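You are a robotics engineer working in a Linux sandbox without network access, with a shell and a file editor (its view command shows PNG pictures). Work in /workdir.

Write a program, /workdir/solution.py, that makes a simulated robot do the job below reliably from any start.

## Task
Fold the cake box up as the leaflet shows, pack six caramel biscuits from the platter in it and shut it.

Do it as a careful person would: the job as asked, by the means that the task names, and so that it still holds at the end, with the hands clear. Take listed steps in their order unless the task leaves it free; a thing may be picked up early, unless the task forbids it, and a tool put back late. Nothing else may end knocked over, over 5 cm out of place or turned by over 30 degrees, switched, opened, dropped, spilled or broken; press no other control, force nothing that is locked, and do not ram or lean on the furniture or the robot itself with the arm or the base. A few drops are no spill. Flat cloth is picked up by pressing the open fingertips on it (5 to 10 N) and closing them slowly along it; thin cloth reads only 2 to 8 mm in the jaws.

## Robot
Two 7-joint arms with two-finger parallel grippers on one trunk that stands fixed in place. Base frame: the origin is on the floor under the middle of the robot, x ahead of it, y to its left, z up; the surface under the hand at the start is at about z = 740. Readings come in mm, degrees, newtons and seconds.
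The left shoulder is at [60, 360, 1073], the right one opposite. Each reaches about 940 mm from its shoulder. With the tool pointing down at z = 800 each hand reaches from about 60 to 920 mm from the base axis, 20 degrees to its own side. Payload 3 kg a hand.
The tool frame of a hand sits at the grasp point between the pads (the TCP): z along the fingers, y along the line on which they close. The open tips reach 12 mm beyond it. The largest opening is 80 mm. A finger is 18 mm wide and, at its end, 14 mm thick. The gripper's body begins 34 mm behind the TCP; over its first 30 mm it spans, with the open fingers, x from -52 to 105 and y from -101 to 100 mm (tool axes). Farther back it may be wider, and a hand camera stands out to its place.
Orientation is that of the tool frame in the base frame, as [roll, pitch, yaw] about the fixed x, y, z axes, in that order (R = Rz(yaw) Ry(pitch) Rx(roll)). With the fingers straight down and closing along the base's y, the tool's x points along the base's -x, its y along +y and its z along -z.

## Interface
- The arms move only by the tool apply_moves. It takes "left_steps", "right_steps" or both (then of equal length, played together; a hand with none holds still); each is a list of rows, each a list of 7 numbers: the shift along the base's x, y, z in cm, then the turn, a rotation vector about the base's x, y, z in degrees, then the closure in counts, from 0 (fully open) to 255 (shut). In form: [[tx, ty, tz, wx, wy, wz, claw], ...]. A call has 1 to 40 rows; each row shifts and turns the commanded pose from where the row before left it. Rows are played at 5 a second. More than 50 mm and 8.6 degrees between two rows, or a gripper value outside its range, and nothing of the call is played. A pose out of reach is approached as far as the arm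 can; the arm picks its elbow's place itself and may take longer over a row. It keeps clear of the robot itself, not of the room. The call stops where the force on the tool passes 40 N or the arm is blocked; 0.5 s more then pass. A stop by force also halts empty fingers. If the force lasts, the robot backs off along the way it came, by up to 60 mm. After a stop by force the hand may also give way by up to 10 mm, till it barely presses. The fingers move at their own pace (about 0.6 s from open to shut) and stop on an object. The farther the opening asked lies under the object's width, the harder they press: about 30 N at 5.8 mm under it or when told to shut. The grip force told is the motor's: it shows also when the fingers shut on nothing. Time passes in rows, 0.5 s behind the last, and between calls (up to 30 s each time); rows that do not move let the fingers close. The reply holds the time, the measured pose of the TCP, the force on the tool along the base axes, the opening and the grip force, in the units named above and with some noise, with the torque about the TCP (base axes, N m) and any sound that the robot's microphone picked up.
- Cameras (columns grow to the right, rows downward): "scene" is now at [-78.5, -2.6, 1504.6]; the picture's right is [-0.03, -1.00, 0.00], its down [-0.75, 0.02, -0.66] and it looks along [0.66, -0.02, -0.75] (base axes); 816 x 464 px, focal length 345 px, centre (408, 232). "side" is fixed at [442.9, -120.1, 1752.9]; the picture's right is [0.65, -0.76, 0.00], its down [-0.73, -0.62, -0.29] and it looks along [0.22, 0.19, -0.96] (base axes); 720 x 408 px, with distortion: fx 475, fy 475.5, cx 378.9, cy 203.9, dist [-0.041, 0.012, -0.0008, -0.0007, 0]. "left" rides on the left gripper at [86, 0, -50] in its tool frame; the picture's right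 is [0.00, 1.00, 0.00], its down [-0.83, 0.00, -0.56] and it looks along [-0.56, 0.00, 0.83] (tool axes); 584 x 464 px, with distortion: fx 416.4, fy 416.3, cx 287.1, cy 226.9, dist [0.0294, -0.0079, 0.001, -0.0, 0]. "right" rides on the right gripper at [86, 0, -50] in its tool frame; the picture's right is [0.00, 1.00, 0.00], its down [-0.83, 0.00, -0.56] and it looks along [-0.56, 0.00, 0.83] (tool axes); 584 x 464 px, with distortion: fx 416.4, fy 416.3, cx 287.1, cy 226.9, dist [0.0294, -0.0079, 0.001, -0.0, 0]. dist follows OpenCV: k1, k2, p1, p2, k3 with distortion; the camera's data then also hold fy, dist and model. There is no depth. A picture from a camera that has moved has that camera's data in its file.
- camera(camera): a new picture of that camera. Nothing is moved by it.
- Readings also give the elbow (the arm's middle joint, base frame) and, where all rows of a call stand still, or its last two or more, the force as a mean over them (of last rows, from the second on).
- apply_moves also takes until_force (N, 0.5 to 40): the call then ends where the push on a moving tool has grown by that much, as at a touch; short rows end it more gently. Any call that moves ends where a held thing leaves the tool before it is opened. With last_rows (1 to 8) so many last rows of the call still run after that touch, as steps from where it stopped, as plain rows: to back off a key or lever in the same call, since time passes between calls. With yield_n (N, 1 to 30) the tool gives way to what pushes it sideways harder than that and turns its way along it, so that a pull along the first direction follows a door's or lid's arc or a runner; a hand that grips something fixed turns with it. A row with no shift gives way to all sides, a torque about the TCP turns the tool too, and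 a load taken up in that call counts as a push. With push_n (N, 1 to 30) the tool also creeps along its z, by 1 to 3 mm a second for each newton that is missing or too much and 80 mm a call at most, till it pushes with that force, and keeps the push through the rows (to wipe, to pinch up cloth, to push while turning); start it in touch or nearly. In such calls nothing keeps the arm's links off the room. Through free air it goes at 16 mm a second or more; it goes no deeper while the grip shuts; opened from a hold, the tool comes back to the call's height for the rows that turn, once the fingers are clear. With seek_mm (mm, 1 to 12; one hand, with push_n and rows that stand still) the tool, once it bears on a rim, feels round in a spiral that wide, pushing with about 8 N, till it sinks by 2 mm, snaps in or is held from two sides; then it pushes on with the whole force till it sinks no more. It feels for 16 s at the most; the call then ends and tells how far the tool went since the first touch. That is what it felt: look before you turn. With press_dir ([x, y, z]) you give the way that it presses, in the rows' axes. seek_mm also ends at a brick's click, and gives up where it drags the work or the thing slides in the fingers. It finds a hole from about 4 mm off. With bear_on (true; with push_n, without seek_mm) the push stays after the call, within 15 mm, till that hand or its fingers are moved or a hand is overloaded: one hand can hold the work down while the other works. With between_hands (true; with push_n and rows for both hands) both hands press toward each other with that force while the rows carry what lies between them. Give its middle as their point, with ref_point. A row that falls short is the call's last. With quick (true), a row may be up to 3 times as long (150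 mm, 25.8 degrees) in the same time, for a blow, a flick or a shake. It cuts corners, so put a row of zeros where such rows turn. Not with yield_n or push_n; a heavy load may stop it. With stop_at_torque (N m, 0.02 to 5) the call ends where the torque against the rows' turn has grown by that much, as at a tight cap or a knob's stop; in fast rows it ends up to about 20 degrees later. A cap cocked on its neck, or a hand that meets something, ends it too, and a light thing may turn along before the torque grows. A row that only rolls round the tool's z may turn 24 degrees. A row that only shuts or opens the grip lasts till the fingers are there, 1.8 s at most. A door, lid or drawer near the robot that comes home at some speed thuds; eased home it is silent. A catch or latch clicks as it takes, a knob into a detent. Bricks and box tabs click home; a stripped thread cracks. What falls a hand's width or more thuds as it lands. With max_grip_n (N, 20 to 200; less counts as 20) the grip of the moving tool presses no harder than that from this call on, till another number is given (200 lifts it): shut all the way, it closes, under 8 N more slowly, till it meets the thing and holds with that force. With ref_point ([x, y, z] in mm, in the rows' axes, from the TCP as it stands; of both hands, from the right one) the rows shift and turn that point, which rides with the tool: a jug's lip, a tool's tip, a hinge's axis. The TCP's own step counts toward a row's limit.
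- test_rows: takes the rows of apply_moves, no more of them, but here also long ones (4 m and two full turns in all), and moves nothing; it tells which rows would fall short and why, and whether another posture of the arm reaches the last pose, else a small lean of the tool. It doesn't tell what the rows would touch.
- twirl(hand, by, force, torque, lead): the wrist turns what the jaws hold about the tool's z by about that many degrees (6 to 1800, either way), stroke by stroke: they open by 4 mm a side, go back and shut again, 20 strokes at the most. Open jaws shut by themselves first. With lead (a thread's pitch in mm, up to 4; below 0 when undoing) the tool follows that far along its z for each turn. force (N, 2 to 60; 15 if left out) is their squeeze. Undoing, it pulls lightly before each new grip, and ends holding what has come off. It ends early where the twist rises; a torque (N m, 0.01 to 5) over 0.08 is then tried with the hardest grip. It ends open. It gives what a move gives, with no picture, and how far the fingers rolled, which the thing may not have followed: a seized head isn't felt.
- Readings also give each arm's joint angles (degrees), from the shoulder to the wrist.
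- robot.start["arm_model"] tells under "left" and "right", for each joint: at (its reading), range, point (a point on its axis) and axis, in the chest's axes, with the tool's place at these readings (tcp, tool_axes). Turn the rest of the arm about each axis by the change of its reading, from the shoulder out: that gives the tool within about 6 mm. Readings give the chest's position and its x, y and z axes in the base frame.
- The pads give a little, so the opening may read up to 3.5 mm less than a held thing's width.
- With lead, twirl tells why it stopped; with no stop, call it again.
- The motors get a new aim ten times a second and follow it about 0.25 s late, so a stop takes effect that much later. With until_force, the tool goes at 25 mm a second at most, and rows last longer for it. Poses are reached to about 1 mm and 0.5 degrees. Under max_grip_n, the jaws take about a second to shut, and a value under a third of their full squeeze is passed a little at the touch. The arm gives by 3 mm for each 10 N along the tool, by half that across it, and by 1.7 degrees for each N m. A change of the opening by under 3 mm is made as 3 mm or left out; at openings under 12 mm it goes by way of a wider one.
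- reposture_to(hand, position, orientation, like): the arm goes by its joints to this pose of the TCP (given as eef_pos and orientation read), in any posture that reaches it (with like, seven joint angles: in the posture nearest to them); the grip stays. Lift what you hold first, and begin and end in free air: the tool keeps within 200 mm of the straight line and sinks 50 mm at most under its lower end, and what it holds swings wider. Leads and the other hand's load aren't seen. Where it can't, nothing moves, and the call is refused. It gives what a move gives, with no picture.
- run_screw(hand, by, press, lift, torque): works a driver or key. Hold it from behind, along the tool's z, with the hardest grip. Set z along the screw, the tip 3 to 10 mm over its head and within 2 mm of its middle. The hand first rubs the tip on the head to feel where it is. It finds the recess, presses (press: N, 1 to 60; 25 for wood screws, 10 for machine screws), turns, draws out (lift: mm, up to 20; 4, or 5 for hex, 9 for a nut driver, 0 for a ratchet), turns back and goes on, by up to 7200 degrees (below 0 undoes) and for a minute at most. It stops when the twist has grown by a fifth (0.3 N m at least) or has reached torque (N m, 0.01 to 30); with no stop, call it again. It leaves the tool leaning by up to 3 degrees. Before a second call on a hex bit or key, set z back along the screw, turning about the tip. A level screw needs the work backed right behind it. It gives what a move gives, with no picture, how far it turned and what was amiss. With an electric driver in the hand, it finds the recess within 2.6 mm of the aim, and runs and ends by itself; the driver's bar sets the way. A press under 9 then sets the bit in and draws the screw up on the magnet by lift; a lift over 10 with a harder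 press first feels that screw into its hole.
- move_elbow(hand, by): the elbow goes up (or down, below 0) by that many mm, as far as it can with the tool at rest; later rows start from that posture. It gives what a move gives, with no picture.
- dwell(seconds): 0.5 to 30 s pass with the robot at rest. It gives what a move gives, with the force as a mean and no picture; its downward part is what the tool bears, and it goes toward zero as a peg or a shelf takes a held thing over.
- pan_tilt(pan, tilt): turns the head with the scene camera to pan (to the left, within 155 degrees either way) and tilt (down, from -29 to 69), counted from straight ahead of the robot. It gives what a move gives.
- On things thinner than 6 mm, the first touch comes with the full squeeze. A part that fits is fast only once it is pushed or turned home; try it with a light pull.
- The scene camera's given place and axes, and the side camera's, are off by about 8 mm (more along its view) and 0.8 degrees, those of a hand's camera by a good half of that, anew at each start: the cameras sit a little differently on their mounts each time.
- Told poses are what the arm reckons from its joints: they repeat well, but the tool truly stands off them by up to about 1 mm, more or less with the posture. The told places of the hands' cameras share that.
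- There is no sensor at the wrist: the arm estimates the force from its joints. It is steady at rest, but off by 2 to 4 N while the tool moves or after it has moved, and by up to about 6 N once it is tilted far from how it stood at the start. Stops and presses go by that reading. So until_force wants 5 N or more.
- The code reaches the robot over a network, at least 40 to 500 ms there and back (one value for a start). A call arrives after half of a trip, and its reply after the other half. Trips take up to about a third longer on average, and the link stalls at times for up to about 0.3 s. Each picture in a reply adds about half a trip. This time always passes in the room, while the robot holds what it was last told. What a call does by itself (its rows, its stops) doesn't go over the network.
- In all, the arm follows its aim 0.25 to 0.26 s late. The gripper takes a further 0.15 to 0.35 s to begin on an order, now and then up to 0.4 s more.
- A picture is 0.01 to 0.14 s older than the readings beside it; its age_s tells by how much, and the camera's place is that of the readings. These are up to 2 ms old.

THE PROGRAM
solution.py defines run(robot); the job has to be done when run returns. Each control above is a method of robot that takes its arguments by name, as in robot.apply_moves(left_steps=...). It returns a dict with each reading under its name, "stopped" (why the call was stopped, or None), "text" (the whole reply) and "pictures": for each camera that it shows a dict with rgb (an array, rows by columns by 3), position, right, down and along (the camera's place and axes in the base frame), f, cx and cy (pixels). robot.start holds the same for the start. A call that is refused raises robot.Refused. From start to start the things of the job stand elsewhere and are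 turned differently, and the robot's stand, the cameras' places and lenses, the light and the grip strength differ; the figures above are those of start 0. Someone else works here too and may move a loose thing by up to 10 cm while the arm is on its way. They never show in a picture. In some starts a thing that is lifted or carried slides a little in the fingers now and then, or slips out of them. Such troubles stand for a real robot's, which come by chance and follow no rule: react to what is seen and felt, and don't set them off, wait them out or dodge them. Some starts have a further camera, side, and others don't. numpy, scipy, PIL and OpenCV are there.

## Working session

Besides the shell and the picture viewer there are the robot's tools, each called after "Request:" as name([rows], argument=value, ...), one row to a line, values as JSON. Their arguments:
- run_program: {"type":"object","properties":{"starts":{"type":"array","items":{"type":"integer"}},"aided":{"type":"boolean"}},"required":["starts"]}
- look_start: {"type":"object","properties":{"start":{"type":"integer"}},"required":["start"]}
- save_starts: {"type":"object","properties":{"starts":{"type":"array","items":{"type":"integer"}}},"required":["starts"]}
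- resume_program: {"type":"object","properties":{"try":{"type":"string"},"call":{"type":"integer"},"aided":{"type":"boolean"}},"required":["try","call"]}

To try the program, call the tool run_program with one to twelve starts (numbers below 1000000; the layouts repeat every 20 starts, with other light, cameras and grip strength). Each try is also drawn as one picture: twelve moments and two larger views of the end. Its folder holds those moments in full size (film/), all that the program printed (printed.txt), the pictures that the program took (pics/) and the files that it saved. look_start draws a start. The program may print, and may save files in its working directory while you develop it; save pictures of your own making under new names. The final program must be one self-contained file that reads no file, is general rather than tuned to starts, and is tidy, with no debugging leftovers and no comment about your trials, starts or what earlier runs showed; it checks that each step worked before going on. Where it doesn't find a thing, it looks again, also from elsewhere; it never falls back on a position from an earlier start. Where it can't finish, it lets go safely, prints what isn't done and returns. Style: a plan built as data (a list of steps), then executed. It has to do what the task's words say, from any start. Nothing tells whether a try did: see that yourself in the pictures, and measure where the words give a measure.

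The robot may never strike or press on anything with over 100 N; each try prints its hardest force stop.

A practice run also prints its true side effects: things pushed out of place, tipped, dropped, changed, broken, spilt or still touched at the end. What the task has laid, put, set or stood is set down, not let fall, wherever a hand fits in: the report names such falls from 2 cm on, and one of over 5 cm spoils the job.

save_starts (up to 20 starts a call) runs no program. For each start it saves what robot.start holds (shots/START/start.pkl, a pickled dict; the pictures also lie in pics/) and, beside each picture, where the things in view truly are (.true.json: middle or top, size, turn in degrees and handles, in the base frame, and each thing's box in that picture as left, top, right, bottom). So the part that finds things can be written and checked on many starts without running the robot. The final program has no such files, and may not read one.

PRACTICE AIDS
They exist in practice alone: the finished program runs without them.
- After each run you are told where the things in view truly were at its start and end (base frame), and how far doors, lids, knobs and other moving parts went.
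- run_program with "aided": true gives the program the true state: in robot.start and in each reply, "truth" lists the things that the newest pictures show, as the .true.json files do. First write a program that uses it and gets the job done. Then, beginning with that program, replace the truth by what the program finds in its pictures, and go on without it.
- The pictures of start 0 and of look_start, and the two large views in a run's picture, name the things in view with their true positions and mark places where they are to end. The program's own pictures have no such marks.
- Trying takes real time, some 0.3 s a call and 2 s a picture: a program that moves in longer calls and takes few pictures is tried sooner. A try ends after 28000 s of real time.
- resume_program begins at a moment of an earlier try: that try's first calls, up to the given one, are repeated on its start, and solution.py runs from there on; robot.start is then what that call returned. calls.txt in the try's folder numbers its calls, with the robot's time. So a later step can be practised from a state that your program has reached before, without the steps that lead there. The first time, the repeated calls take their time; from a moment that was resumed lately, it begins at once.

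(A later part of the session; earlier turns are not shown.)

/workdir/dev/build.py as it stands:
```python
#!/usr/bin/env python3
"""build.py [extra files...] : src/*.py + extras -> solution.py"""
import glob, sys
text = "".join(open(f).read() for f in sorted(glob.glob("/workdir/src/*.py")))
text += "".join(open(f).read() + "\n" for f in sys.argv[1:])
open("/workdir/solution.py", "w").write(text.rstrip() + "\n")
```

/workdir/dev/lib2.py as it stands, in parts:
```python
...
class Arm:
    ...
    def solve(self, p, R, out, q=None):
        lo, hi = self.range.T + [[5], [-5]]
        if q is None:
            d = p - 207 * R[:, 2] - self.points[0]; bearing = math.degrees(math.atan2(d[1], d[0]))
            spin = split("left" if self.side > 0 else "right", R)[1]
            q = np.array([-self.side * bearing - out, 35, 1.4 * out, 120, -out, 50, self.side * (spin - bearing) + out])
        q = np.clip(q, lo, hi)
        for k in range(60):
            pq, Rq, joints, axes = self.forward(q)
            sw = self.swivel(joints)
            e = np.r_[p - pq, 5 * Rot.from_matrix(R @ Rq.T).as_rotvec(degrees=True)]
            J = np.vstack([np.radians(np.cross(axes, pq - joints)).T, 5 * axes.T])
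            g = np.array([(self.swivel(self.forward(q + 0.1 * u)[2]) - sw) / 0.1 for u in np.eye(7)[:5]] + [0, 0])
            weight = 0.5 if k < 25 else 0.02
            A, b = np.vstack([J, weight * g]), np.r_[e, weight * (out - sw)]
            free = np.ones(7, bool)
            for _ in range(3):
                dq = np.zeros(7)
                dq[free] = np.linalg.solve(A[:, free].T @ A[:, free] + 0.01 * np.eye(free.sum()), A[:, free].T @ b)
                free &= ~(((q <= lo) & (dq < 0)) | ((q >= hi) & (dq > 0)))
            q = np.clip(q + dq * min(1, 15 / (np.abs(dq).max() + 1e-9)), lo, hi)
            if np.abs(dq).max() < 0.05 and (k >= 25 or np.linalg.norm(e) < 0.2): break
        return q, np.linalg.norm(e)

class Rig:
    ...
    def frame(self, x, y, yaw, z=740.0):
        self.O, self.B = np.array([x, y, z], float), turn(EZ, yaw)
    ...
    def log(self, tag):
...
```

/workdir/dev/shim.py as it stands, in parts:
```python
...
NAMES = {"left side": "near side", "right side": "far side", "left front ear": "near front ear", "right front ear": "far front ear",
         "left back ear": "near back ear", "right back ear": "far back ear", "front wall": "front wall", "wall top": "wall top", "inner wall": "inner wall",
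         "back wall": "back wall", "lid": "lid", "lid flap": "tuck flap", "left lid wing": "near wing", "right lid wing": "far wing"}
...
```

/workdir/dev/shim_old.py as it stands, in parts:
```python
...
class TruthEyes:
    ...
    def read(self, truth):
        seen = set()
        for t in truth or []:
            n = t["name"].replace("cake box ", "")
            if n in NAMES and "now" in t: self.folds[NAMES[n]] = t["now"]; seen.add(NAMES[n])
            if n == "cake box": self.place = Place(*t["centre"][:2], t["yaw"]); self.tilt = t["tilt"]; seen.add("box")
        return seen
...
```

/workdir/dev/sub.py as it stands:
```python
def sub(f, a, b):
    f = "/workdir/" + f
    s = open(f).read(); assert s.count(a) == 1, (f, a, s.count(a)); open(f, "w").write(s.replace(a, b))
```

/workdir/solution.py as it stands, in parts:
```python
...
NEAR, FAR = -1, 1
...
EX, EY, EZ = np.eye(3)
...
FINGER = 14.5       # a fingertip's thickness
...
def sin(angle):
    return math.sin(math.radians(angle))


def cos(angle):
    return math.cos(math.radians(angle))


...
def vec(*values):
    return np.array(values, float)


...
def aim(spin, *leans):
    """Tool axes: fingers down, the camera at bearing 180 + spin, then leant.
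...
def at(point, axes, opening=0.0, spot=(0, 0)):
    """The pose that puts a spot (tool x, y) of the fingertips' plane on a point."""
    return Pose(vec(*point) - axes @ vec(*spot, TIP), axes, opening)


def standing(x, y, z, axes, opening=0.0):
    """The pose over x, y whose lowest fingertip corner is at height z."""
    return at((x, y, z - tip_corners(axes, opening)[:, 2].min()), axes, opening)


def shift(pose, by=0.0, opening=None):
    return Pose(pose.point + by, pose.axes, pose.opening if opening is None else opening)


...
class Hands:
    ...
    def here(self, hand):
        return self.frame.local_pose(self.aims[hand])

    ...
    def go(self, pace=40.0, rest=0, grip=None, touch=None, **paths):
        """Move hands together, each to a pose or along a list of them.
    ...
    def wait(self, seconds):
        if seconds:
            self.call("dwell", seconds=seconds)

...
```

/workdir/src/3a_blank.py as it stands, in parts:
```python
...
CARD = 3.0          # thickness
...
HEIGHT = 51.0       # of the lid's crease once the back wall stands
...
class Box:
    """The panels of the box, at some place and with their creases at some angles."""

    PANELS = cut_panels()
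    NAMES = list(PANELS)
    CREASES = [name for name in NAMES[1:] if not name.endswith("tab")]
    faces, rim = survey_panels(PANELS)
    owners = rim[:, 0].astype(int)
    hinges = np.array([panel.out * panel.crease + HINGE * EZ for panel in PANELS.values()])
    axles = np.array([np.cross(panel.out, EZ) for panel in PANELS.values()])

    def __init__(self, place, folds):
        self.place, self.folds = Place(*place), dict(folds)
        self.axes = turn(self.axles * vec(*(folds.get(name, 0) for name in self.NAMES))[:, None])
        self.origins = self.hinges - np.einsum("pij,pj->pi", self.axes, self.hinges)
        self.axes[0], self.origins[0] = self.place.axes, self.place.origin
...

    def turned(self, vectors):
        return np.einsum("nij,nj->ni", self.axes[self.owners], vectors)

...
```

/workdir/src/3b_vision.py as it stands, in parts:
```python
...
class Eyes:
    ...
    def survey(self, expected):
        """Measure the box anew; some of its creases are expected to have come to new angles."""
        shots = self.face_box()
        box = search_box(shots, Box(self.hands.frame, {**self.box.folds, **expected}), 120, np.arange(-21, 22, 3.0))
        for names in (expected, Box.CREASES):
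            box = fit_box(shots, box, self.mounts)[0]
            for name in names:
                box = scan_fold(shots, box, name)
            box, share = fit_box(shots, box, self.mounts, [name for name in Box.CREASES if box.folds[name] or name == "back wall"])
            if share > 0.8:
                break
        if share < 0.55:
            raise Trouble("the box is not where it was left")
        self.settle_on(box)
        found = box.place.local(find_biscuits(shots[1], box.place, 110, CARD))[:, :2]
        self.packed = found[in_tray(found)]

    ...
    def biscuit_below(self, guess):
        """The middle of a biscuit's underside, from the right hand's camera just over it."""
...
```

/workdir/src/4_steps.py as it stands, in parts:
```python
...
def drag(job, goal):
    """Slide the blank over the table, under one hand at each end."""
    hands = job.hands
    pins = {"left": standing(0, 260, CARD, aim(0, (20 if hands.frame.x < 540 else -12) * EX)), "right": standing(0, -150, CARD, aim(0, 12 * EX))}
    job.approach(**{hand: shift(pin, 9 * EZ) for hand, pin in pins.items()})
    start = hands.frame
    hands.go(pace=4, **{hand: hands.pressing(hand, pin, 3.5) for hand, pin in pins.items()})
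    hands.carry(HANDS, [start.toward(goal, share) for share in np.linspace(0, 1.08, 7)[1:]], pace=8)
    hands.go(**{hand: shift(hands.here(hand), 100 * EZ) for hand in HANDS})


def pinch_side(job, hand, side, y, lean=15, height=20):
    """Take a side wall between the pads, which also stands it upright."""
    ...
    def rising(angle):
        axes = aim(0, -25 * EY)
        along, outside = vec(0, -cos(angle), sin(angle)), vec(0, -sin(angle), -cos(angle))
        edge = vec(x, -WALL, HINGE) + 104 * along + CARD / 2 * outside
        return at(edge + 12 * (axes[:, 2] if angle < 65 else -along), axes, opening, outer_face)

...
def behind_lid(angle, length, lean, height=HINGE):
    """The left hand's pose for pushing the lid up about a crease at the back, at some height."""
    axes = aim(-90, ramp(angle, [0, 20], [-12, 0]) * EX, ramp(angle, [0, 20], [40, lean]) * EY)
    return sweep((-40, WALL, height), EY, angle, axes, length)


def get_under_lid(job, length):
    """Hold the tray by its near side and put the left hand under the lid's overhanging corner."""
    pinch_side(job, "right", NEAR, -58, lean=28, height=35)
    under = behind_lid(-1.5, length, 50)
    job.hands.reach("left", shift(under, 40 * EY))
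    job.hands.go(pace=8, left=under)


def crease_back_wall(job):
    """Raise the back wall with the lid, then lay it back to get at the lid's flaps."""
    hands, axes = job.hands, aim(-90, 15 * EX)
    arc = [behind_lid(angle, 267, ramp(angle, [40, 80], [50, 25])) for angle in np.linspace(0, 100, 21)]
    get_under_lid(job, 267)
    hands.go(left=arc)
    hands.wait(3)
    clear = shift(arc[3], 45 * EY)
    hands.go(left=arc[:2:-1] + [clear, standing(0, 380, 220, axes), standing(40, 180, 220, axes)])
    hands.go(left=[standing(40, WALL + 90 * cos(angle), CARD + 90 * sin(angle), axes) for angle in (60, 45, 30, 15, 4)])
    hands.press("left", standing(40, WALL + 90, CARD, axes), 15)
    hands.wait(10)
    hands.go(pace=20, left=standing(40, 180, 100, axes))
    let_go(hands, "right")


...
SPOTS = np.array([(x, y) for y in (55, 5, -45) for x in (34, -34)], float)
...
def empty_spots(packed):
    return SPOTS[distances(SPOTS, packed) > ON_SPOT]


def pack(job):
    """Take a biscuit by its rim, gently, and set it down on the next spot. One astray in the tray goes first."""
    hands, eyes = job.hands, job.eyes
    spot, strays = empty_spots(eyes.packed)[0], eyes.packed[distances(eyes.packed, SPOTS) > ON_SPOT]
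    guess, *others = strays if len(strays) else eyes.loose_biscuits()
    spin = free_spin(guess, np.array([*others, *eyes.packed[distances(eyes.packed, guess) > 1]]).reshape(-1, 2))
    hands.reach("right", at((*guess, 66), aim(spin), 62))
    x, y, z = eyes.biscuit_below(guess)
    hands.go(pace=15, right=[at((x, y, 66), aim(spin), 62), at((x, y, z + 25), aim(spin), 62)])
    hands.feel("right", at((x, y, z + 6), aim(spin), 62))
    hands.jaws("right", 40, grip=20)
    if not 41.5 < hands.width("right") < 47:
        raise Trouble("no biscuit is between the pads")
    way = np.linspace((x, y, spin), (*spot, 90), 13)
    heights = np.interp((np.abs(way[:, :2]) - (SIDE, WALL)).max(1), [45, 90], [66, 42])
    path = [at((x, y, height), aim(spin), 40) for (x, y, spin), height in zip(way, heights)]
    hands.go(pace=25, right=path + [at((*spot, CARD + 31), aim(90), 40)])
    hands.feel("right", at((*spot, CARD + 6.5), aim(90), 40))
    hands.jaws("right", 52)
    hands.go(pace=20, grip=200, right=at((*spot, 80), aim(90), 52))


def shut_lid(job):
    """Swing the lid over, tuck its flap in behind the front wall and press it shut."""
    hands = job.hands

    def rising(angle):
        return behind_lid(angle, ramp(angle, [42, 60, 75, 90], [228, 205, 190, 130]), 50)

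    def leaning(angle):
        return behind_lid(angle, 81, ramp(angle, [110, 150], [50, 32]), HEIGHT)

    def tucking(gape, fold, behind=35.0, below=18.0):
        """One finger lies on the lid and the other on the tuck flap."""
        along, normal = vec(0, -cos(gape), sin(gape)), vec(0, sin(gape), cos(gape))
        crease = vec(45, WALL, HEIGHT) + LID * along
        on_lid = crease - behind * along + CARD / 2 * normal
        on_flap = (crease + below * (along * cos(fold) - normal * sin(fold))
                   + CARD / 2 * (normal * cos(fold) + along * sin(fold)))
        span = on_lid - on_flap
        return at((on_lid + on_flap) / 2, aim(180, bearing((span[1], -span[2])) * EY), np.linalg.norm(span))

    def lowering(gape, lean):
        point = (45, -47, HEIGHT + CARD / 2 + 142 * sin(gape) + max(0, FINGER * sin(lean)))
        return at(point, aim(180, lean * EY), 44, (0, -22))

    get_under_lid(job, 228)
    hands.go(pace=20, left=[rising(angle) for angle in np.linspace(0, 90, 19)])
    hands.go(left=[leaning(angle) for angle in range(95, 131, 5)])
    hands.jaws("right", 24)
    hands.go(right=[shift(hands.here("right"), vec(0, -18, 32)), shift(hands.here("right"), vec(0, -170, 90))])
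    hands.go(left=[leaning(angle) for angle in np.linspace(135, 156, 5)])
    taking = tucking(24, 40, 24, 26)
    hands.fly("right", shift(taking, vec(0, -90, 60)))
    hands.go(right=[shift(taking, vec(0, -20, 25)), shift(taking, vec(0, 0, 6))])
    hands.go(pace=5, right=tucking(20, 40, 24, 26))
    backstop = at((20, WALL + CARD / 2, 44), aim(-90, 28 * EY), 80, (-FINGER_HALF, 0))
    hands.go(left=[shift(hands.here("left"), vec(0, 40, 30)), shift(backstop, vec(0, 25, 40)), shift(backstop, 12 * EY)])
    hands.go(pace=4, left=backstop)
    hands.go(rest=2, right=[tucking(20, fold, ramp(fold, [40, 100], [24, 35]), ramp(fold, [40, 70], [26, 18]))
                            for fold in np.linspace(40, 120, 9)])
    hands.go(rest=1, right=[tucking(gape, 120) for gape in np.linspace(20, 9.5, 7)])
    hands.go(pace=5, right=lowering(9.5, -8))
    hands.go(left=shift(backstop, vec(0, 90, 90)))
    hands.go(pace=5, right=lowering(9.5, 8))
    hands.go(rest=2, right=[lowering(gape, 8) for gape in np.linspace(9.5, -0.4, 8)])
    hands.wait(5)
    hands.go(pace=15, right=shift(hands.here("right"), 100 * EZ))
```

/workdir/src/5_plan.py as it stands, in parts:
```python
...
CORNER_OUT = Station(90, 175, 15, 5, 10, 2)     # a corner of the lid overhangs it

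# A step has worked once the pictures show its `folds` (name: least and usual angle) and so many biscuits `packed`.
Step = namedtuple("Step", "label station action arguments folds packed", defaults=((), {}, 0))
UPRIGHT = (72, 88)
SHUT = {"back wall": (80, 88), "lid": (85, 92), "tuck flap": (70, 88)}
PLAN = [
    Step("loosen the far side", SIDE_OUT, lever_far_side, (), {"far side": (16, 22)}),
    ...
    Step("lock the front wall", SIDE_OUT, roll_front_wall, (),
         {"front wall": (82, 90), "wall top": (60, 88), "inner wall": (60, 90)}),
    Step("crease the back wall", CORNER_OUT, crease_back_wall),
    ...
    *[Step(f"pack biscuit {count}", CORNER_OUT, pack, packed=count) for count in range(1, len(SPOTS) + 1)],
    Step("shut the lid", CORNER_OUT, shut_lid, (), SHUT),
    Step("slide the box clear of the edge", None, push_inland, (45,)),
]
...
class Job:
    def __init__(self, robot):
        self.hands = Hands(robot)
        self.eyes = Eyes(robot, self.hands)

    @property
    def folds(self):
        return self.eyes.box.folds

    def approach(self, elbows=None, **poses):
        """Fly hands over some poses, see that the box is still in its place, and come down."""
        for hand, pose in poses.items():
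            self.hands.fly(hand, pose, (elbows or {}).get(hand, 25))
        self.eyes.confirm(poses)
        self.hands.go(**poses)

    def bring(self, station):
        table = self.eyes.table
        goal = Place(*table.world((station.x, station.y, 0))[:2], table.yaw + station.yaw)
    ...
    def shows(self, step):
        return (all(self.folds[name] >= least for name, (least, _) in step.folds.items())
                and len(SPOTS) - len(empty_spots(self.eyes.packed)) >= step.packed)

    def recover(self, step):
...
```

View /workdir/v/fit.png

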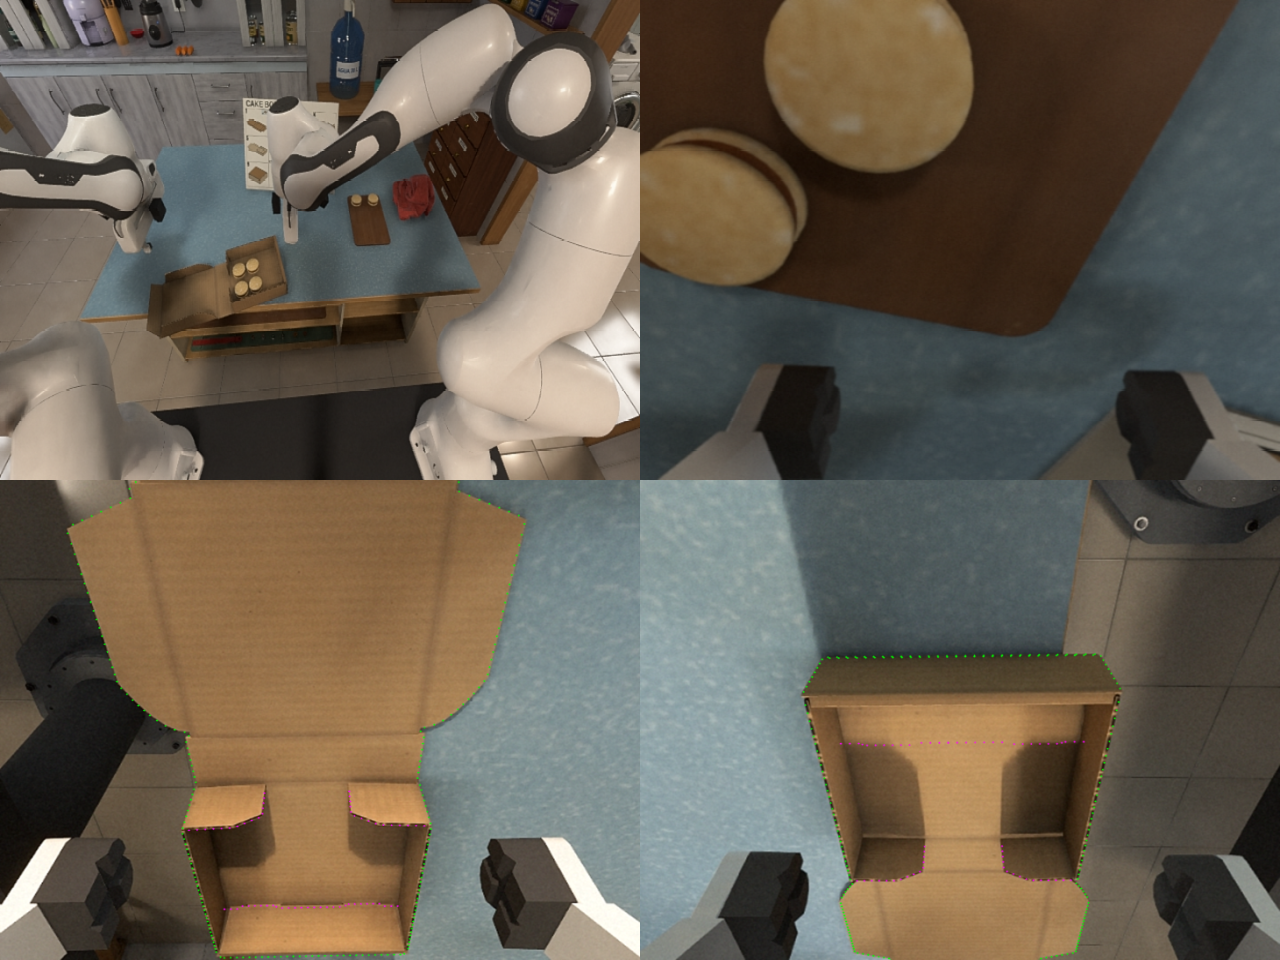

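```bash
cd /workdir; cat dev/sub.py; cat > dev/e1.py <<'EOF'
from sub import sub
F3a, F3b, F4, F5 = ("/workdir/src/" + n for n in ("3a_blank.py", "3b_vision.py", "4_steps.py", "5_plan.py"))
sub(F4, '''    pins = {"left": standing(0, 260, CARD, aim(0, (20 if hands.frame.x < 540 else -12) * EX)), "right": standing(0, -150, CARD, aim(0, 12 * EX))}
''', '''    pins = {"left": standing(0, 250, CARD, aim(0, (20 if hands.frame.x < 540 else -12) * EX)),
            "right": standing(0, -179, CARD, aim(90, 12 * EY))}
''')
sub(F3a, '''    CREASES = [name for name in NAMES[1:] if not name.endswith("tab")]
''', '''    CREASES = [name for name in NAMES[1:] if not name.endswith("tab")]
    HIDDEN = ("wall top", "inner wall")     # these show no edge of their own once the front wall stands
''')
sub(F3a, '''    def turned(self, vectors):
''', '''    @property
    def gape(self):
        return 180 - self.folds["back wall"] - self.folds["lid"]

    def turned(self, vectors):
''')
sub(F3b, '''        for names in (expected, Box.CREASES):
''', '''        for names in ([name for name in expected if name not in Box.HIDDEN], Box.CREASES):
''')
sub(F4, '''    x, y, z = eyes.biscuit_below(guess)
    hands.go(pace=15, right=[at((x, y, 66), aim(spin), 62), at((x, y, z + 25), aim(spin), 62)])
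''', '''    for _ in range(3):
        x, y, z = eyes.biscuit_below(guess)
        if math.dist((x, y), guess) < 3:
            break
        guess = vec(x, y)
        hands.go(pace=15, right=at((x, y, 66), aim(spin), 62))
    hands.go(pace=15, right=at((x, y, z + 25), aim(spin), 62))
''')
sub(F4, '''def get_under_lid(job, length):
    """Hold the tray by its near side and put the left hand under the lid's overhanging corner."""
    pinch_side(job, "right", NEAR, -58, lean=28, height=35)
    under = behind_lid(-1.5, length, 50)
''', '''def get_under_lid(job, under):
    """Hold the tray by its near side and put the left hand under the lid's overhanging corner."""
    pinch_side(job, "right", NEAR, -58, lean=28, height=35)
''')
sub(F4, '''    get_under_lid(job, 267)
''', '''    get_under_lid(job, behind_lid(-1.5, 267, 50))
''')
sub(F4, '''    get_under_lid(job, 228)
    hands.go(pace=20, left=[rising(angle) for angle in np.linspace(0, 90, 19)])
''', '''    first = np.clip(job.folds["back wall"] - 10, -1.5, 70)
    get_under_lid(job, rising(first))
    hands.go(pace=20, left=[rising(angle) for angle in np.linspace(first, 90, 19)])
''')
sub(F4, '''    def lowering(gape, lean):
        point = (45, -47, HEIGHT + CARD / 2 + 142 * sin(gape) + max(0, FINGER * sin(lean)))
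        return at(point, aim(180, lean * EY), 44, (0, -22))

''', '')
sub(F4, '''def shut_lid(job):
    """Swing the lid over, tuck its flap in behind the front wall and press it shut."""
''', '''def on_lid(gape, lean=8):
    """The right hand's pose with one fingertip on the lid near its front."""
    point = (45, -47, HEIGHT + CARD / 2 + 142 * sin(gape) + max(0, FINGER * sin(lean)))
    return at(point, aim(180, lean * EY), 44, (0, -22))


def lower_lid(hands, gape):
    hands.go(rest=2, right=[on_lid(angle) for angle in np.linspace(gape, -0.4, 8)])
    hands.wait(5)
    hands.go(pace=15, right=shift(hands.here("right"), 100 * EZ))


def press_lid(job):
    job.approach(right=on_lid(job.eyes.box.gape + 4))
    lower_lid(job.hands, job.eyes.box.gape)


def shut_lid(job):
    """Swing the lid over, tuck its flap in behind the front wall and press it down."""
''')
sub(F4, '''        on_lid = crease - behind * along + CARD / 2 * normal
        on_flap = (crease + below * (along * cos(fold) - normal * sin(fold))
                   + CARD / 2 * (normal * cos(fold) + along * sin(fold)))
        span = on_lid - on_flap
        return at((on_lid + on_flap) / 2, aim''', '''        upper = crease - behind * along + CARD / 2 * normal
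        lower = (crease + below * (along * cos(fold) - normal * sin(fold))
                 + CARD / 2 * (normal * cos(fold) + along * sin(fold)))
        span = upper - lower
        return at((upper + lower) / 2, aim''')
sub(F4, '''    hands.go(pace=5, right=lowering(9.5, -8))
    hands.go(left=shift(backstop, vec(0, 90, 90)))
    hands.go(pace=5, right=lowering(9.5, 8))
    hands.go(rest=2, right=[lowering(gape, 8) for gape in np.linspace(9.5, -0.4, 8)])
    hands.wait(5)
    hands.go(pace=15, right=shift(hands.here("right"), 100 * EZ))
''', '''    hands.go(pace=5, right=on_lid(9.5, -8))
    hands.go(left=shift(backstop, vec(0, 90, 90)))
    hands.go(pace=5, right=on_lid(9.5))
    lower_lid(hands, 9.5)
''')
sub(F5, '''# A step has worked once the pictures show its `folds` (name: least and usual angle) and so many biscuits `packed`.
Step = namedtuple("Step", "label station action arguments folds packed", defaults=((), {}, 0))
UPRIGHT = (72, 88)
SHUT = {"back wall": (80, 88), "lid": (85, 92), "tuck flap": (70, 88)}
''', '''# A step has worked once the pictures show its `folds` (name: least and usual angle),
# so many biscuits `packed`, and the lid at no more than that `gape`.
Step = namedtuple("Step", "label station action arguments folds packed gape", defaults=((), {}, 0, 360))
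UPRIGHT = (72, 88)
SHUT = {"back wall": (78, 88), "lid": (70, 92), "tuck flap": (60, 88)}
''')
sub(F5, '''{"front wall": (82, 90), "wall top": (60, 88), "inner wall": (60, 90)}''', '''{"front wall": (80, 90), "wall top": (0, 80), "inner wall": (0, 99)}''')
sub(F5, '''    Step("shut the lid", CORNER_OUT, shut_lid, (), SHUT),
''', '''    Step("tuck the lid in", CORNER_OUT, shut_lid, (), SHUT, gape=12),
    Step("press the lid home", None, press_lid, (), SHUT, gape=3),
''')
sub(F5, '''                and len(SPOTS) - len(empty_spots(self.eyes.packed)) >= step.packed)
''', '''                and len(SPOTS) - len(empty_spots(self.eyes.packed)) >= step.packed and self.eyes.box.gape <= step.gape)
''')
EOF
cd dev; python3 e1.py; cd ..; python3 dev/build.py dev/shim.py; python3 -c "import ast;ast.parse(open('solution.py').read())"; cat dev/layouts.py | head -30; python3 dev/layouts.py | cut -c1-200
```

```text
def sub(f, a, b):
    f = "/workdir/" + f
    s = open(f).read(); assert s.count(a) == 1, (f, a, s.count(a)); open(f, "w").write(s.replace(a, b))
import json,glob,pickle,numpy as np
for s in range(20):
    T={}
    for f in glob.glob(f'shots/{s}/pics/*.true.json'):
        for t in json.load(open(f))['things']: T[t['name']]=t
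    st=pickle.load(open(f'shots/{s}/start.pkl','rb'))
    def d(n):
        t=T.get(n); return f"({t['centre'][0]:.0f},{t['centre'][1]:.0f}) {t['yaw']:.0f}" if t else '-'
    p=T.get('platter'); ymax=None
    if p:
        a=np.radians(p['yaw']); sx,sy=p['size'][:2]
        ymax=p['centre'][1]+abs(np.sin(a))*sx/2+abs(np.cos(a))*sy/2
        xmin=p['centre'][0]-abs(np.cos(a))*sx/2-abs(np.sin(a))*sy/2
    print(s,'box',d('cake box'),'platter',d('platter'),(round(xmin),round(ymax)) if p else '', 'leaf',d('cake box leaflet'),'side' in st['pictures'], [k for k in T if 'cake' not in k and k not in('platter','caramel biscuit')], np.round(st['left_eef_pos']),np.round(st['right_eef_pos']))
0 box (527,110) -3 platter -  leaf (947,155) -84 True [] [ 664.  214. 1047.] [ 471. -225. 1055.]
1 box (558,197) -5 platter -  leaf - True [] [ 494.  148. 1021.] [ 459. -270. 1034.]
2 box (645,196) -12 platter (625,-122) 98 (500, -34) leaf - True [] [ 620.  245. 1054.] [ 514. -260. 1041.]
3 box (619,153) 12 platter (541,-261) 20 (433, -127) leaf - True [] [ 576.  134. 1077.] [ 415. -329.  998.]
4 box (548,227) 15 platter (540,-124) -26 (424, 12) leaf - True ['red t-shirt'] [ 478.  225. 1073.] [ 623. -207. 1002.]
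5 box (629,163) 26 platter (546,-241) 85 (425, -158) leaf - True [] [ 517.  100. 1053.] [ 448. -332. 1032.]
6 box (574,10) -28 platter -  leaf - True [] [483.  42. 988.] [ 502. -437. 1028.]
7 box (587,53) 21 platter -  leaf - True [] [483.  43. 995.] [ 467. -386. 1065.]
8 box (544,237) -3 platter (547,-113) -150 (426, 24) leaf (898,194) -93 True ['red t-shirt'] [ 644.  220. 1045.] [ 617. -281. 1006.]
9 box (569,201) 7 platter (592,-81) -92 (474, -4) leaf - True [] [ 606.  206. 1043.] [ 479. -210. 1005.]
10 box (550,149) -21 platter -  leaf - True [] [479.  76. 982.] [ 485. -343. 1057.]
11 box (553,200) 15 platter (556,-151) 152 (437, -15) leaf - True [] [ 592.  224. 1036.] [ 482. -254. 1067.]
12 box (528,134) 6 platter (540,-180) -79 (413, -86) leaf - True [] [ 531.  101. 1050.] [ 531. -250. 1001.]
13 box (567,158) -16 platter (543,-191) 177 (464, -72) leaf - True [] [ 529.  145. 1077.] [ 479. -386.  992.]
14 box (613,144) -11 platter -  leaf - True ['red t-shirt'] [ 650.  177. 1072.] [ 574. -391. 1074.]
15 box (552,170) 6 platter (581,-211) -110 (447, -103) leaf (938,119) -101 True [] [ 671.  172. 1079.] [ 490. -277. 1074.]
16 box (558,196) 19 platter (631,-96) 87 (512, -17) leaf - True ['red t-shirt'] [ 579.  225. 1062.] [ 554. -299. 1013.]
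17 box (650,203) 0 platter (575,-118) -91 (458, -43) leaf - True [] [ 585.  270. 1012.] [ 521. -255.  990.]
18 box (553,56) 8 platter -  leaf (872,38) -90 True [] [655.  18. 995.] [ 412. -388. 1001.]
19 box (625,242) 4 platter -  leaf (929,221) -85 True [] [ 664.  201. 1033.] [ 503. -252. 1029.]Traceback (most recent call last):
  File "/workdir/dev/e1.py", line 3, in <module>
    sub(F4, '''    pins = {"left": standing(0, 260, CARD, aim(0, (20 if hands.frame.x < 540 else -12) * EX)), "right": standing(0, -150, CARD, aim(0, 12 * EX))}
    ~~~^^^^^^^^^^^^^^^^^^^^^^^^^^^^^^^^^^^^^^^^^^^^^^^^^^^^^^^^^^^^^^^^^^^^^^^^^^^^^^^^^^^^^^^^^^^^^^^^^^^^^^^^^^^^^^^^^^^^^^^^^^^^^^^^^^^^^^^^^^^^^^^^^^^^^^^^^
    ''', '''    pins = {"left": standing(0, 250, CARD, aim(0, (20 if hands.frame.x < 540 else -12) * EX)),
    ^^^^^^^^^^^^^^^^^^^^^^^^^^^^^^^^^^^^^^^^^^^^^^^^^^^^^^^^^^^^^^^^^^^^^^^^^^^^^^^^^^^^^^^^^^^^^^^^^^^^^^
                "right": standing(0, -179, CARD, aim(90, 12 * EY))}
                ^^^^^^^^^^^^^^^^^^^^^^^^^^^^^^^^^^^^^^^^^^^^^^^^^^^
    ''')
    ^^^^
  File "/workdir/dev/sub.py", line 3, in sub
    s = open(f).read(); assert s.count(a) == 1, (f, a, s.count(a)); open(f, "w").write(s.replace(a, b))
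        ~~~~^^^
FileNotFoundError: [Errno 2] No such file or directory: '/workdir//workdir/src/4_steps.py'
```

```bash
cd /workdir; sed -i 's#"/workdir/src/" + n#"src/" + n#' dev/e1.py; cd dev; python3 e1.py; cd ..; python3 dev/build.py dev/shim.py; python3 -c "import ast;ast.parse(open('solution.py').read())"; grep -n "gape" src/5_plan.py
```

```text
13:# so many biscuits `packed`, and the lid at no more than that `gape`.
14:Step = namedtuple("Step", "label station action arguments folds packed gape", defaults=((), {}, 0, 360))
34:    Step("tuck the lid in", CORNER_OUT, shut_lid, (), SHUT, gape=12),
35:    Step("press the lid home", None, press_lid, (), SHUT, gape=3),
69:                and len(SPOTS) - len(empty_spots(self.eyes.packed)) >= step.packed and self.eyes.box.gape <= step.gape)
```

Request:
run_program(starts=[8,17,5,18], aided=true)

```text
start 8: the program ran to its end; ended at 1227 s after 657 calls; force stops 1, the hardest at 62 N; side effects: caramel cake broken; picture: runs/048_start8/film.png
truly, at the start (base frame, mm): cake box middle [544.0, 237.0, 741.0], turned -3.0 degrees; caramel biscuit middle [475.0, -65.0, 758.0], turned -110.0 degrees; cake box inside top [544.0, 239.0, 743.0], turned -3.0 degrees; caramel biscuit middle [619.0, -161.0, 758.0], turned 10.0 degrees; caramel biscuit middle [580.0, -94.0, 758.0], turned -70.0 degrees; caramel biscuit middle [541.0, -26.0, 758.0], turned -150.0 degrees; caramel biscuit middle [514.0, -132.0, 758.0], turned -30.0 degrees; caramel biscuit middle [553.0, -200.0, 758.0], turned 50.0 degrees; red t-shirt middle [776.0, -307.0, 772.0], its own corners (two of the hem, then the upper outer ends) [[758.0, -316.0, 761.0], [779.0, -322.0, 741.0], [795.0, -247.0, 741.0], [800.0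, -412.0, 747.0]], the middle of its top edge [838.0, -311.0, 741.0], 19% lying open; cake box right side middle [658.0, 232.0, 741.0], turned to 0.0 degrees (shut 90.0, open 0.0); platter middle [547.0, -113.0, 744.0], turned -150.0 degrees; cake box right front ear middle [652.0, 111.0, 741.0], turned to -0.0 degrees (shut 90.0, open 0.0); cake box right back ear middle [663.0, 350.0, 741.0], turned to 0.0 degrees (shut 90.0, open 0.0); cake box leaflet middle [898.0, 194.0, 873.0], turned -93.0 degrees; cake box front wall middle [538.0, 118.0, 741.0], turned to -0.0 degrees (shut 90.0, open 0.0); cake box back wall middle [549.0, 356.0, 741.0], turned to -0.0 degrees (shut 90.0, open 0.0)
truly, at the end (base frame, mm): cake box middle [493.0, 174.0, 741.0], turned 15.0 degrees; caramel biscuit middle [510.0, 236.0, 753.0], turned 60.0 degrees; cake box inside top [493.0, 175.0, 743.0], turned 15.0 degrees; caramel biscuit middle [446.0, 219.0, 753.0], turned -20.0 degrees; caramel biscuit middle [523.0, 187.0, 753.0], turned 140.0 degrees; caramel biscuit middle [458.0, 171.0, 753.0], turned -60.0 degrees; caramel biscuit middle [536.0, 141.0, 753.0], turned 101.0 degrees; caramel biscuit middle [9350.0, -7550.0, -59990.0], turned -70.0 degrees; cake box right lid wing middle [512.0, 423.0, 762.0], turned to 97.8 degrees (shut 90.0, open 0.0); cake box lid flap middle [407.0, 497.0, 759.0], turned to 52.5 degrees (shut 90.0, open 0.0); cake box lid middle [433.0, 399.0, 743.0], turned to -1.4 degrees (shut 90.0, open 0.0); cake box left lid wing middle [352.0, 381.0, 762.0], turned to 96.3 degrees (shut 90.0, open 0.0); cake box right back ear middle [529.0, 279.0, 766.0], turned to 87.6 degrees (shut 90.0, open 0.0); platter middle [547.0, -113.0, 744.0], turned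 -150.0 degrees; cake box back wall middle [462.0, 289.0, 742.0], turned to 1.4 degrees (shut 90.0, open 0.0); cake box left back ear middle [410.0, 247.0, 766.0], turned to 87.5 degrees (shut 90.0, open 0.0)
truly, parts that move: cake box right side turns from 90 (shut) to 0 (open) degrees: 0 at the start, 0 to 139.5 on the way, 89.9 at the end; cake box right front ear turns from 90 (shut) to 0 (open) degrees: -0 at the start, -0.8 to 149.4 on the way, 89.6 at the end; cake box right back ear turns from 90 (shut) to 0 (open) degrees: 0 at the start, -10.3 to 148.2 on the way, 87.6 at the end; cake box front wall turns from 90 (shut) to 0 (open) degrees: -0 at the start, -0.2 to 90.7 on the way, 89.6 at the end; cake box back wall turns from 90 (shut) to 0 (open) degrees: -0 at the start, -0 to 16.5 on the way, 1.4 at the end; cake box wall top turns from 90 (shut) to 0 (open) degrees: -0 at the start, -0.2 to 97.6 on the way, 76.2 at the end; cake box inner wall turns from 90 (shut) to 0 (open) degrees: 0 at the start, 0 to 114.9 on the way, 102.7 at the end; cake box left lid wing turns from 90 (shut) to 0 (open) degrees: 0 at the start, 0 to 163.6 on the way, 96.3 at the end

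start 17: the program ran to its end; ended at 1209 s after 653 calls; force stops 0; side effects: none; picture: runs/048_start17/film.png
truly, at the start (base frame, mm): cake box middle [650.0, 203.0, 741.0], turned 0.0 degrees; caramel biscuit middle [496.0, -154.0, 758.0], turned -51.0 degrees; cake box inside top [650.0, 205.0, 743.0], turned 0.0 degrees; caramel biscuit middle [574.0, -156.0, 758.0], turned 29.0 degrees; caramel biscuit middle [498.0, -78.0, 758.0], turned -91.0 degrees; caramel biscuit middle [654.0, -81.0, 758.0], turned 69.0 degrees; caramel biscuit middle [576.0, -80.0, 758.0], turned -11.0 degrees; caramel biscuit middle [652.0, -157.0, 758.0], turned 109.0 degrees; cake box left back ear middle [536.0, 322.0, 741.0], turned to 0.0 degrees (shut 90.0, open 0.0); cake box back wall middle [650.0, 323.0, 741.0], turned to -0.0 degrees (shut 90.0, open 0.0); cake box left side middle [536.0, 203.0, 741.0], turned to 0.0 degrees (shut 90.0, open 0.0); platter middle [575.0, -118.0, 744.0], turned -91.0 degrees; cake box left lid wing middle [545.0, 440.0, 741.0], turned to 0.0 degrees (shut 90.0, open 0.0); cake box lid middle [649.0, 437.0, 741.0], turned to 0.0 degrees (shut 90.0, open 0.0); cake box right back ear middle [764.0, 322.0, 741.0], turned to 0.0 degrees (shut 90.0, open 0.0); cake box right side middle [764.0, 203.0, 741.0], turned to 0.0 degrees (shut 90.0, open 0.0)
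truly, at the end (base frame, mm): cake box middle [538.0, 183.0, 741.0], turned 14.0 degrees; caramel biscuit middle [556.0, 245.0, 753.0], turned 26.0 degrees; cake box inside top [538.0, 184.0, 743.0], turned 14.0 degrees; caramel biscuit middle [491.0, 229.0, 753.0], turned 38.0 degrees; caramel biscuit middle [569.0, 197.0, 753.0], turned 78.0 degrees; caramel biscuit middle [503.0, 180.0, 753.0], turned -2.0 degrees; caramel biscuit middle [583.0, 147.0, 753.0], turned -162.0 degrees; caramel biscuit middle [517.0, 132.0, 753.0], turned 158.0 degrees; cake box wall top middle [561.0, 94.0, 791.0], turned to 80.4 degrees (shut 90.0, open 0.0); cake box left front ear middle [502.0, 79.0, 766.0], turned to 89.6 degrees (shut 90.0, open 0.0); cake box lid flap middle [559.0, 102.0, 770.0], turned to 87.0 degrees (shut 90.0, open 0.0); cake box front wall middle [562.0, 91.0, 766.0], turned to 89.5 degrees (shut 90.0, open 0.0); cake box inner wall middle [560.0, 98.0, 768.0], turned to 98.7 degrees (shut 90.0, open 0.0); cake box right front ear middle [619.0, 109.0, 766.0], turned to 89.6 degrees (shut 90.0, open 0.0); cake box lid middle [537.0, 190.0, 790.0], turned to 92.6 degrees (shut 90.0, open 0.0); cake box left lid wing middle [456.0, 166.0, 771.0], turned to 94.6 degrees (shut 90.0, open 0.0)
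truly, parts that move: cake box left back ear turns from 90 (shut) to 0 (open) degrees: 0 at the start, -4.5 to 150.6 on the way, 89.4 at the end; cake box back wall turns from 90 (shut) to 0 (open) degrees: -0 at the start, -0.7 to 90.5 on the way, 87.4 at the end; cake box left side turns from 90 (shut) to 0 (open) degrees: 0 at the start, 0 to 136.7 on the way, 89.9 at the end; cake box left lid wing turns from 90 (shut) to 0 (open) degrees: 0 at the start, 0 to 161.7 on the way, 94.6 at the end; cake box lid turns from 90 (shut) to 0 (open) degrees: 0 at the start, -2.7 to 92.6 on the way, 92.6 at the end; cake box right back ear turns from 90 (shut) to 0 (open) degrees: 0 at the start, -7.5 to 147.5 on the way, 89.4 at the end; cake box right side turns from 90 (shut) to 0 (open) degrees: 0 at the start, 0 to 138.2 on the way, 89.7 at the end; cake box left front ear turns from 90 (shut) to 0 (open) degrees: -0 at the start, -4.5 to 148.9 on the way, 89.6 at the end

start 5: the program ran to its end; ended at 1473 s after 691 calls; force stops 0; side effects: none; picture: runs/048_start5/film.png
truly, at the start (base frame, mm): cake box middle [629.0, 163.0, 741.0], turned 26.0 degrees; caramel biscuit middle [627.0, -209.0, 758.0], turned 125.0 degrees; cake box inside top [628.0, 165.0, 743.0], turned 26.0 degrees; caramel biscuit middle [621.0, -285.0, 758.0], turned 85.0 degrees; caramel biscuit middle [465.0, -272.0, 758.0], turned -115.0 degrees; caramel biscuit middle [543.0, -279.0, 758.0], turned 165.0 degrees; caramel biscuit middle [471.0, -197.0, 758.0], turned -75.0 degrees; caramel biscuit middle [549.0, -203.0, 758.0], turned -155.0 degrees; cake box left side middle [526.0, 114.0, 741.0], turned to 0.0 degrees (shut 90.0, open 0.0); platter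 middle [546.0, -241.0, 744.0], turned 85.0 degrees; cake box left front ear middle [579.0, 5.0, 741.0], turned to -0.0 degrees (shut 90.0, open 0.0); cake box left back ear middle [475.0, 221.0, 741.0], turned to 0.0 degrees (shut 90.0, open 0.0); cake box front wall middle [681.0, 56.0, 741.0], turned to -0.0 degrees (shut 90.0, open 0.0); cake box back wall middle [577.0, 271.0, 741.0], turned to -0.0 degrees (shut 90.0, open 0.0); cake box wall top middle [693.0, 31.0, 741.0], turned to -0.0 degrees (shut 90.0, open 0.0); cake box inner wall middle [705.0, 6.0, 741.0], turned to 0.0 degrees (shut 90.0, open 0.0)
truly, at the end (base frame, mm): cake box middle [538.0, 185.0, 741.0], turned 16.0 degrees; caramel biscuit middle [556.0, 248.0, 753.0], turned -98.0 degrees; cake box inside top [538.0, 187.0, 743.0], turned 16.0 degrees; caramel biscuit middle [491.0, 229.0, 753.0], turned -61.0 degrees; caramel biscuit middle [569.0, 200.0, 753.0], turned -24.0 degrees; caramel biscuit middle [503.0, 181.0, 753.0], turned 176.0 degrees; caramel biscuit middle [584.0, 150.0, 753.0], turned 9.0 degrees; caramel biscuit middle [520.0, 130.0, 753.0], turned -145.0 degrees; cake box wall top middle [564.0, 97.0, 791.0], turned to 80.3 degrees (shut 90.0, open 0.0); cake box left front ear middle [506.0, 81.0, 766.0], turned to 89.6 degrees (shut 90.0, open 0.0); cake box lid flap middle [561.0, 105.0, 770.0], turned to 86.9 degrees (shut 90.0, open 0.0); cake box front wall middle [565.0, 94.0, 766.0], turned to 89.5 degrees (shut 90.0, open 0.0); cake box inner wall middle [563.0, 101.0, 768.0], turned to 98.7 degrees (shut 90.0, open 0.0); cake box lid middle [537.0, 192.0, 790.0], turned to 92.8 degrees (shut 90.0, open 0.0); cake box right front ear middle [622.0, 114.0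, 766.0], turned to 89.6 degrees (shut 90.0, open 0.0); cake box left lid wing middle [458.0, 166.0, 771.0], turned to 95.6 degrees (shut 90.0, open 0.0)
truly, parts that move: cake box left side turns from 90 (shut) to 0 (open) degrees: 0 at the start, 0 to 139.7 on the way, 90 at the end; cake box left front ear turns from 90 (shut) to 0 (open) degrees: -0 at the start, -10.8 to 149 on the way, 89.6 at the end; cake box left back ear turns from 90 (shut) to 0 (open) degrees: 0 at the start, -10.8 to 149.5 on the way, 89.4 at the end; cake box front wall turns from 90 (shut) to 0 (open) degrees: -0 at the start, -0.1 to 90.9 on the way, 89.5 at the end; cake box back wall turns from 90 (shut) to 0 (open) degrees: -0 at the start, -0.8 to 90.5 on the way, 87.5 at the end; cake box wall top turns from 90 (shut) to 0 (open) degrees: -0 at the start, -0.2 to 97.9 on the way, 80.3 at the end; cake box inner wall turns from 90 (shut) to 0 (open) degrees: 0 at the start, 0 to 110.7 on the way, 98.7 at the end; cake box lid flap turns from 90 (shut) to 0 (open) degrees: 0 at the start, 0 to 109.3 on the way, 86.9 at the end

start 18: the program ran to its end; ended at 1250 s after 697 calls; force stops 0; side effects: caramel cake broken; picture: runs/048_start18/film.png
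truly, at the start (base frame, mm): cake box middle [553.0, 56.0, 741.0], turned 8.0 degrees; caramel biscuit middle [710.0, -262.0, 758.0], turned -167.0 degrees; cake box inside top [553.0, 57.0, 743.0], turned 8.0 degrees; caramel biscuit middle [635.0, -239.0, 758.0], turned -87.0 degrees; caramel biscuit middle [763.0, -357.0, 758.0], turned 73.0 degrees; caramel biscuit middle [613.0, -312.0, 758.0], turned -127.0 degrees; caramel biscuit middle [785.0, -284.0, 758.0], turned 113.0 degrees; caramel biscuit middle [688.0, -334.0, 758.0], turned 153.0 degrees; cake box right side middle [666.0, 73.0, 741.0], turned to 0.0 degrees (shut 90.0, open 0.0); cake box right front ear middle [684.0, -47.0, 741.0], turned to -0.0 degrees (shut 90.0, open 0.0); cake box leaflet middle [872.0, 38.0, 873.0], turned -90.0 degrees; cake box front wall middle [571.0, -62.0, 741.0], turned to -0.0 degrees (shut 90.0, open 0.0); cake box wall top middle [575.0, -90.0, 741.0], turned to -0.0 degrees (shut 90.0, open 0.0); cake box inner wall middle [579.0, -117.0, 741.0], turned to 0.0 degrees (shut 90.0, open 0.0); cake box right back ear middle [648.0, 190.0, 741.0], turned to 0.0 degrees (shut 90.0, open 0.0); cake box back wall middle [535.0, 174.0, 741.0], turned to -0.0 degrees (shut 90.0, open 0.0)
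truly, at the end (base frame, mm): cake box middle [493.0, 174.0, 741.0], turned 15.0 degrees; caramel biscuit middle [512.0, 237.0, 753.0], turned -76.0 degrees; cake box inside top [492.0, 175.0, 743.0], turned 15.0 degrees; caramel biscuit middle [9350.0, -7750.0, -59990.0], turned -145.0 degrees; caramel biscuit middle [444.0, 219.0, 753.0], turned -37.0 degrees; caramel biscuit middle [525.0, 187.0, 753.0], turned 3.0 degrees; caramel biscuit middle [458.0, 171.0, 753.0], turned -156.0 degrees; caramel biscuit middle [536.0, 139.0, 753.0], turned 163.0 degrees; cake box right lid wing middle [512.0, 423.0, 762.0], turned to 98.3 degrees (shut 90.0, open 0.0); cake box lid flap middle [407.0, 498.0, 759.0], turned to 52.2 degrees (shut 90.0, open 0.0); cake box lid middle [433.0, 399.0, 743.0], turned to -1.6 degrees (shut 90.0, open 0.0); cake box left lid wing middle [352.0, 381.0, 762.0], turned to 94.9 degrees (shut 90.0, open 0.0); cake box right back ear middle [529.0, 279.0, 766.0], turned to 87.7 degrees (shut 90.0, open 0.0); cake box back wall middle [462.0, 289.0, 742.0], turned to 1.6 degrees (shut 90.0, open 0.0); cake box left back ear middle [409.0, 247.0, 766.0], turned to 87.0 degrees (shut 90.0, open 0.0); cake box wall top middle [516.0, 85.0, 792.0], turned to 73.7 degrees (shut 90.0, open 0.0)
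truly, parts that move: cake box right side turns from 90 (shut) to 0 (open) degrees: 0 at the start, 0 to 139.1 on the way, 89.7 at the end; cake box right front ear turns from 90 (shut) to 0 (open) degrees: -0 at the start, -9.5 to 149.5 on the way, 89.6 at the end; cake box front wall turns from 90 (shut) to 0 (open) degrees: -0 at the start, -0 to 90.5 on the way, 89.7 at the end; cake box wall top turns from 90 (shut) to 0 (open) degrees: -0 at the start, -0.2 to 97.7 on the way, 73.7 at the end; cake box inner wall turns from 90 (shut) to 0 (open) degrees: 0 at the start, 0 to 118.8 on the way, 105.1 at the end; cake box right back ear turns from 90 (shut) to 0 (open) degrees: 0 at the start, -9.5 to 148.8 on the way, 87.7 at the end; cake box back wall turns from 90 (shut) to 0 (open) degrees: -0 at the start, -0.6 to 13.9 on the way, 1.6 at the end; cake box lid flap turns from 90 (shut) to 0 (open) degrees: 0 at the start, 0 to 100 on the way, 52.2 at the end
```

```bash
cd /workdir; cat > dev/B <<'EOF'
#!/bin/bash
# brief log: only lines that are not routine
for d in /workdir/runs/${1}_*; do echo "### $d"; awk '/^==/{lab=$0; next} /^ survey|^ calibrate|^   table/{next} /heard: click/ && !/stopped/{next} {if(lab!=""){print lab; lab=""}; print}' $d/log.txt | cut -c1-${2:-230}; done
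EOF
chmod +x dev/B; dev/B 048; for s in 8 17 5 18; do grep "^==" runs/048_start$s/log.txt | tail -1; ls -l --time-style=full-iso runs/048_start$s/log.txt | cut -d' ' -f7; done
```

```text
### /workdir/runs/048_start17
== pack biscuit 1 (real 743 s)
   [934] apply R[  18. -319.   29.] F[1. 0. 2.] w62.1 ['stopped in row 6 (right hand): the force on the tool changed by as much as was asked; the commanded pose now l']
pack biscuit 1: a move was stopped: stopped in row 6 (right hand): the force on the tool changed by as much as was asked; the commanded pose now lies on the row's line, as far along as the tool got
== slide the box clear of the edge (real 994 s)
The box is folded, packed with six biscuits and shut.
### /workdir/runs/048_start18
== pack biscuit 2 (real 827 s)
   [1010] apply R[-14. -76.  66.] F[-1. -1.  0.] w39.0 ['heard: crash', 'stopped in row 31 (right hand): the held thing left the tool; the commanded pose is now the measured one']
pack biscuit 2: a move was stopped: stopped in row 31 (right hand): the held thing left the tool; the commanded pose is now the measured one
== pack biscuit 6 (real 946 s)
pack biscuit 6: no further biscuit was found
pack biscuit 6: no further biscuit was found
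pack biscuit 6: no further biscuit was found
pack biscuit 6: no further biscuit was found
pack biscuit 6: no further biscuit was found
Stopped: 5 tries to pack biscuit 6 failed. Not done: pack biscuit 6, tuck the lid in, press the lid home, slide the box clear of the edge.
### /workdir/runs/048_start5
== pack biscuit 1 (real 822 s)
   [1113] apply R[ -68. -416.   42.] F[-1. -0. -1.] w40.5 ['stopped in row 4 (right hand): the held thing left the tool; the commanded pose is now the measured one']
pack biscuit 1: a move was stopped: stopped in row 4 (right hand): the held thing left the tool; the commanded pose is now the measured one
== pack biscuit 2 (real 883 s)
   [1180] apply R[ -46. -319.   41.] F[-2. -1.  1.] w38.4 ['stopped in row 6 (right hand): the held thing left the tool; the commanded pose is now the measured one']
pack biscuit 2: a move was stopped: stopped in row 6 (right hand): the held thing left the tool; the commanded pose is now the measured one
== slide the box clear of the edge (real 1120 s)
The box is folded, packed with six biscuits and shut.
### /workdir/runs/048_start8
== pack biscuit 6 (real 876 s)
   [1134] apply R[  17. -280.   17.] F[ 0. -0. -1.] w39.2 ['heard: crash', 'stopped in row 1 (right hand): the force on the tool passed its limit at 62 N (the readings are from after the']
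pack biscuit 6: a move was stopped: stopped in row 1 (right hand): the force on the tool passed its limit at 62 N (the readings are from after the stop); the commanded pose is now the measured one
pack biscuit 6: a pose is out of reach
pack biscuit 6: no further biscuit was found
pack biscuit 6: no further biscuit was found
pack biscuit 6: no further biscuit was found
Stopped: 5 tries to pack biscuit 6 failed. Not done: pack biscuit 6, tuck the lid in, press the lid home, slide the box clear of the edge.
== pack biscuit 6 (real 876 s)
05:58:22.278665320
== slide the box clear of the edge (real 994 s)
05:59:10.930536750
== slide the box clear of the edge (real 1120 s)
06:01:16.747836250
== pack biscuit 6 (real 946 s)
05:59:40.749749882
```

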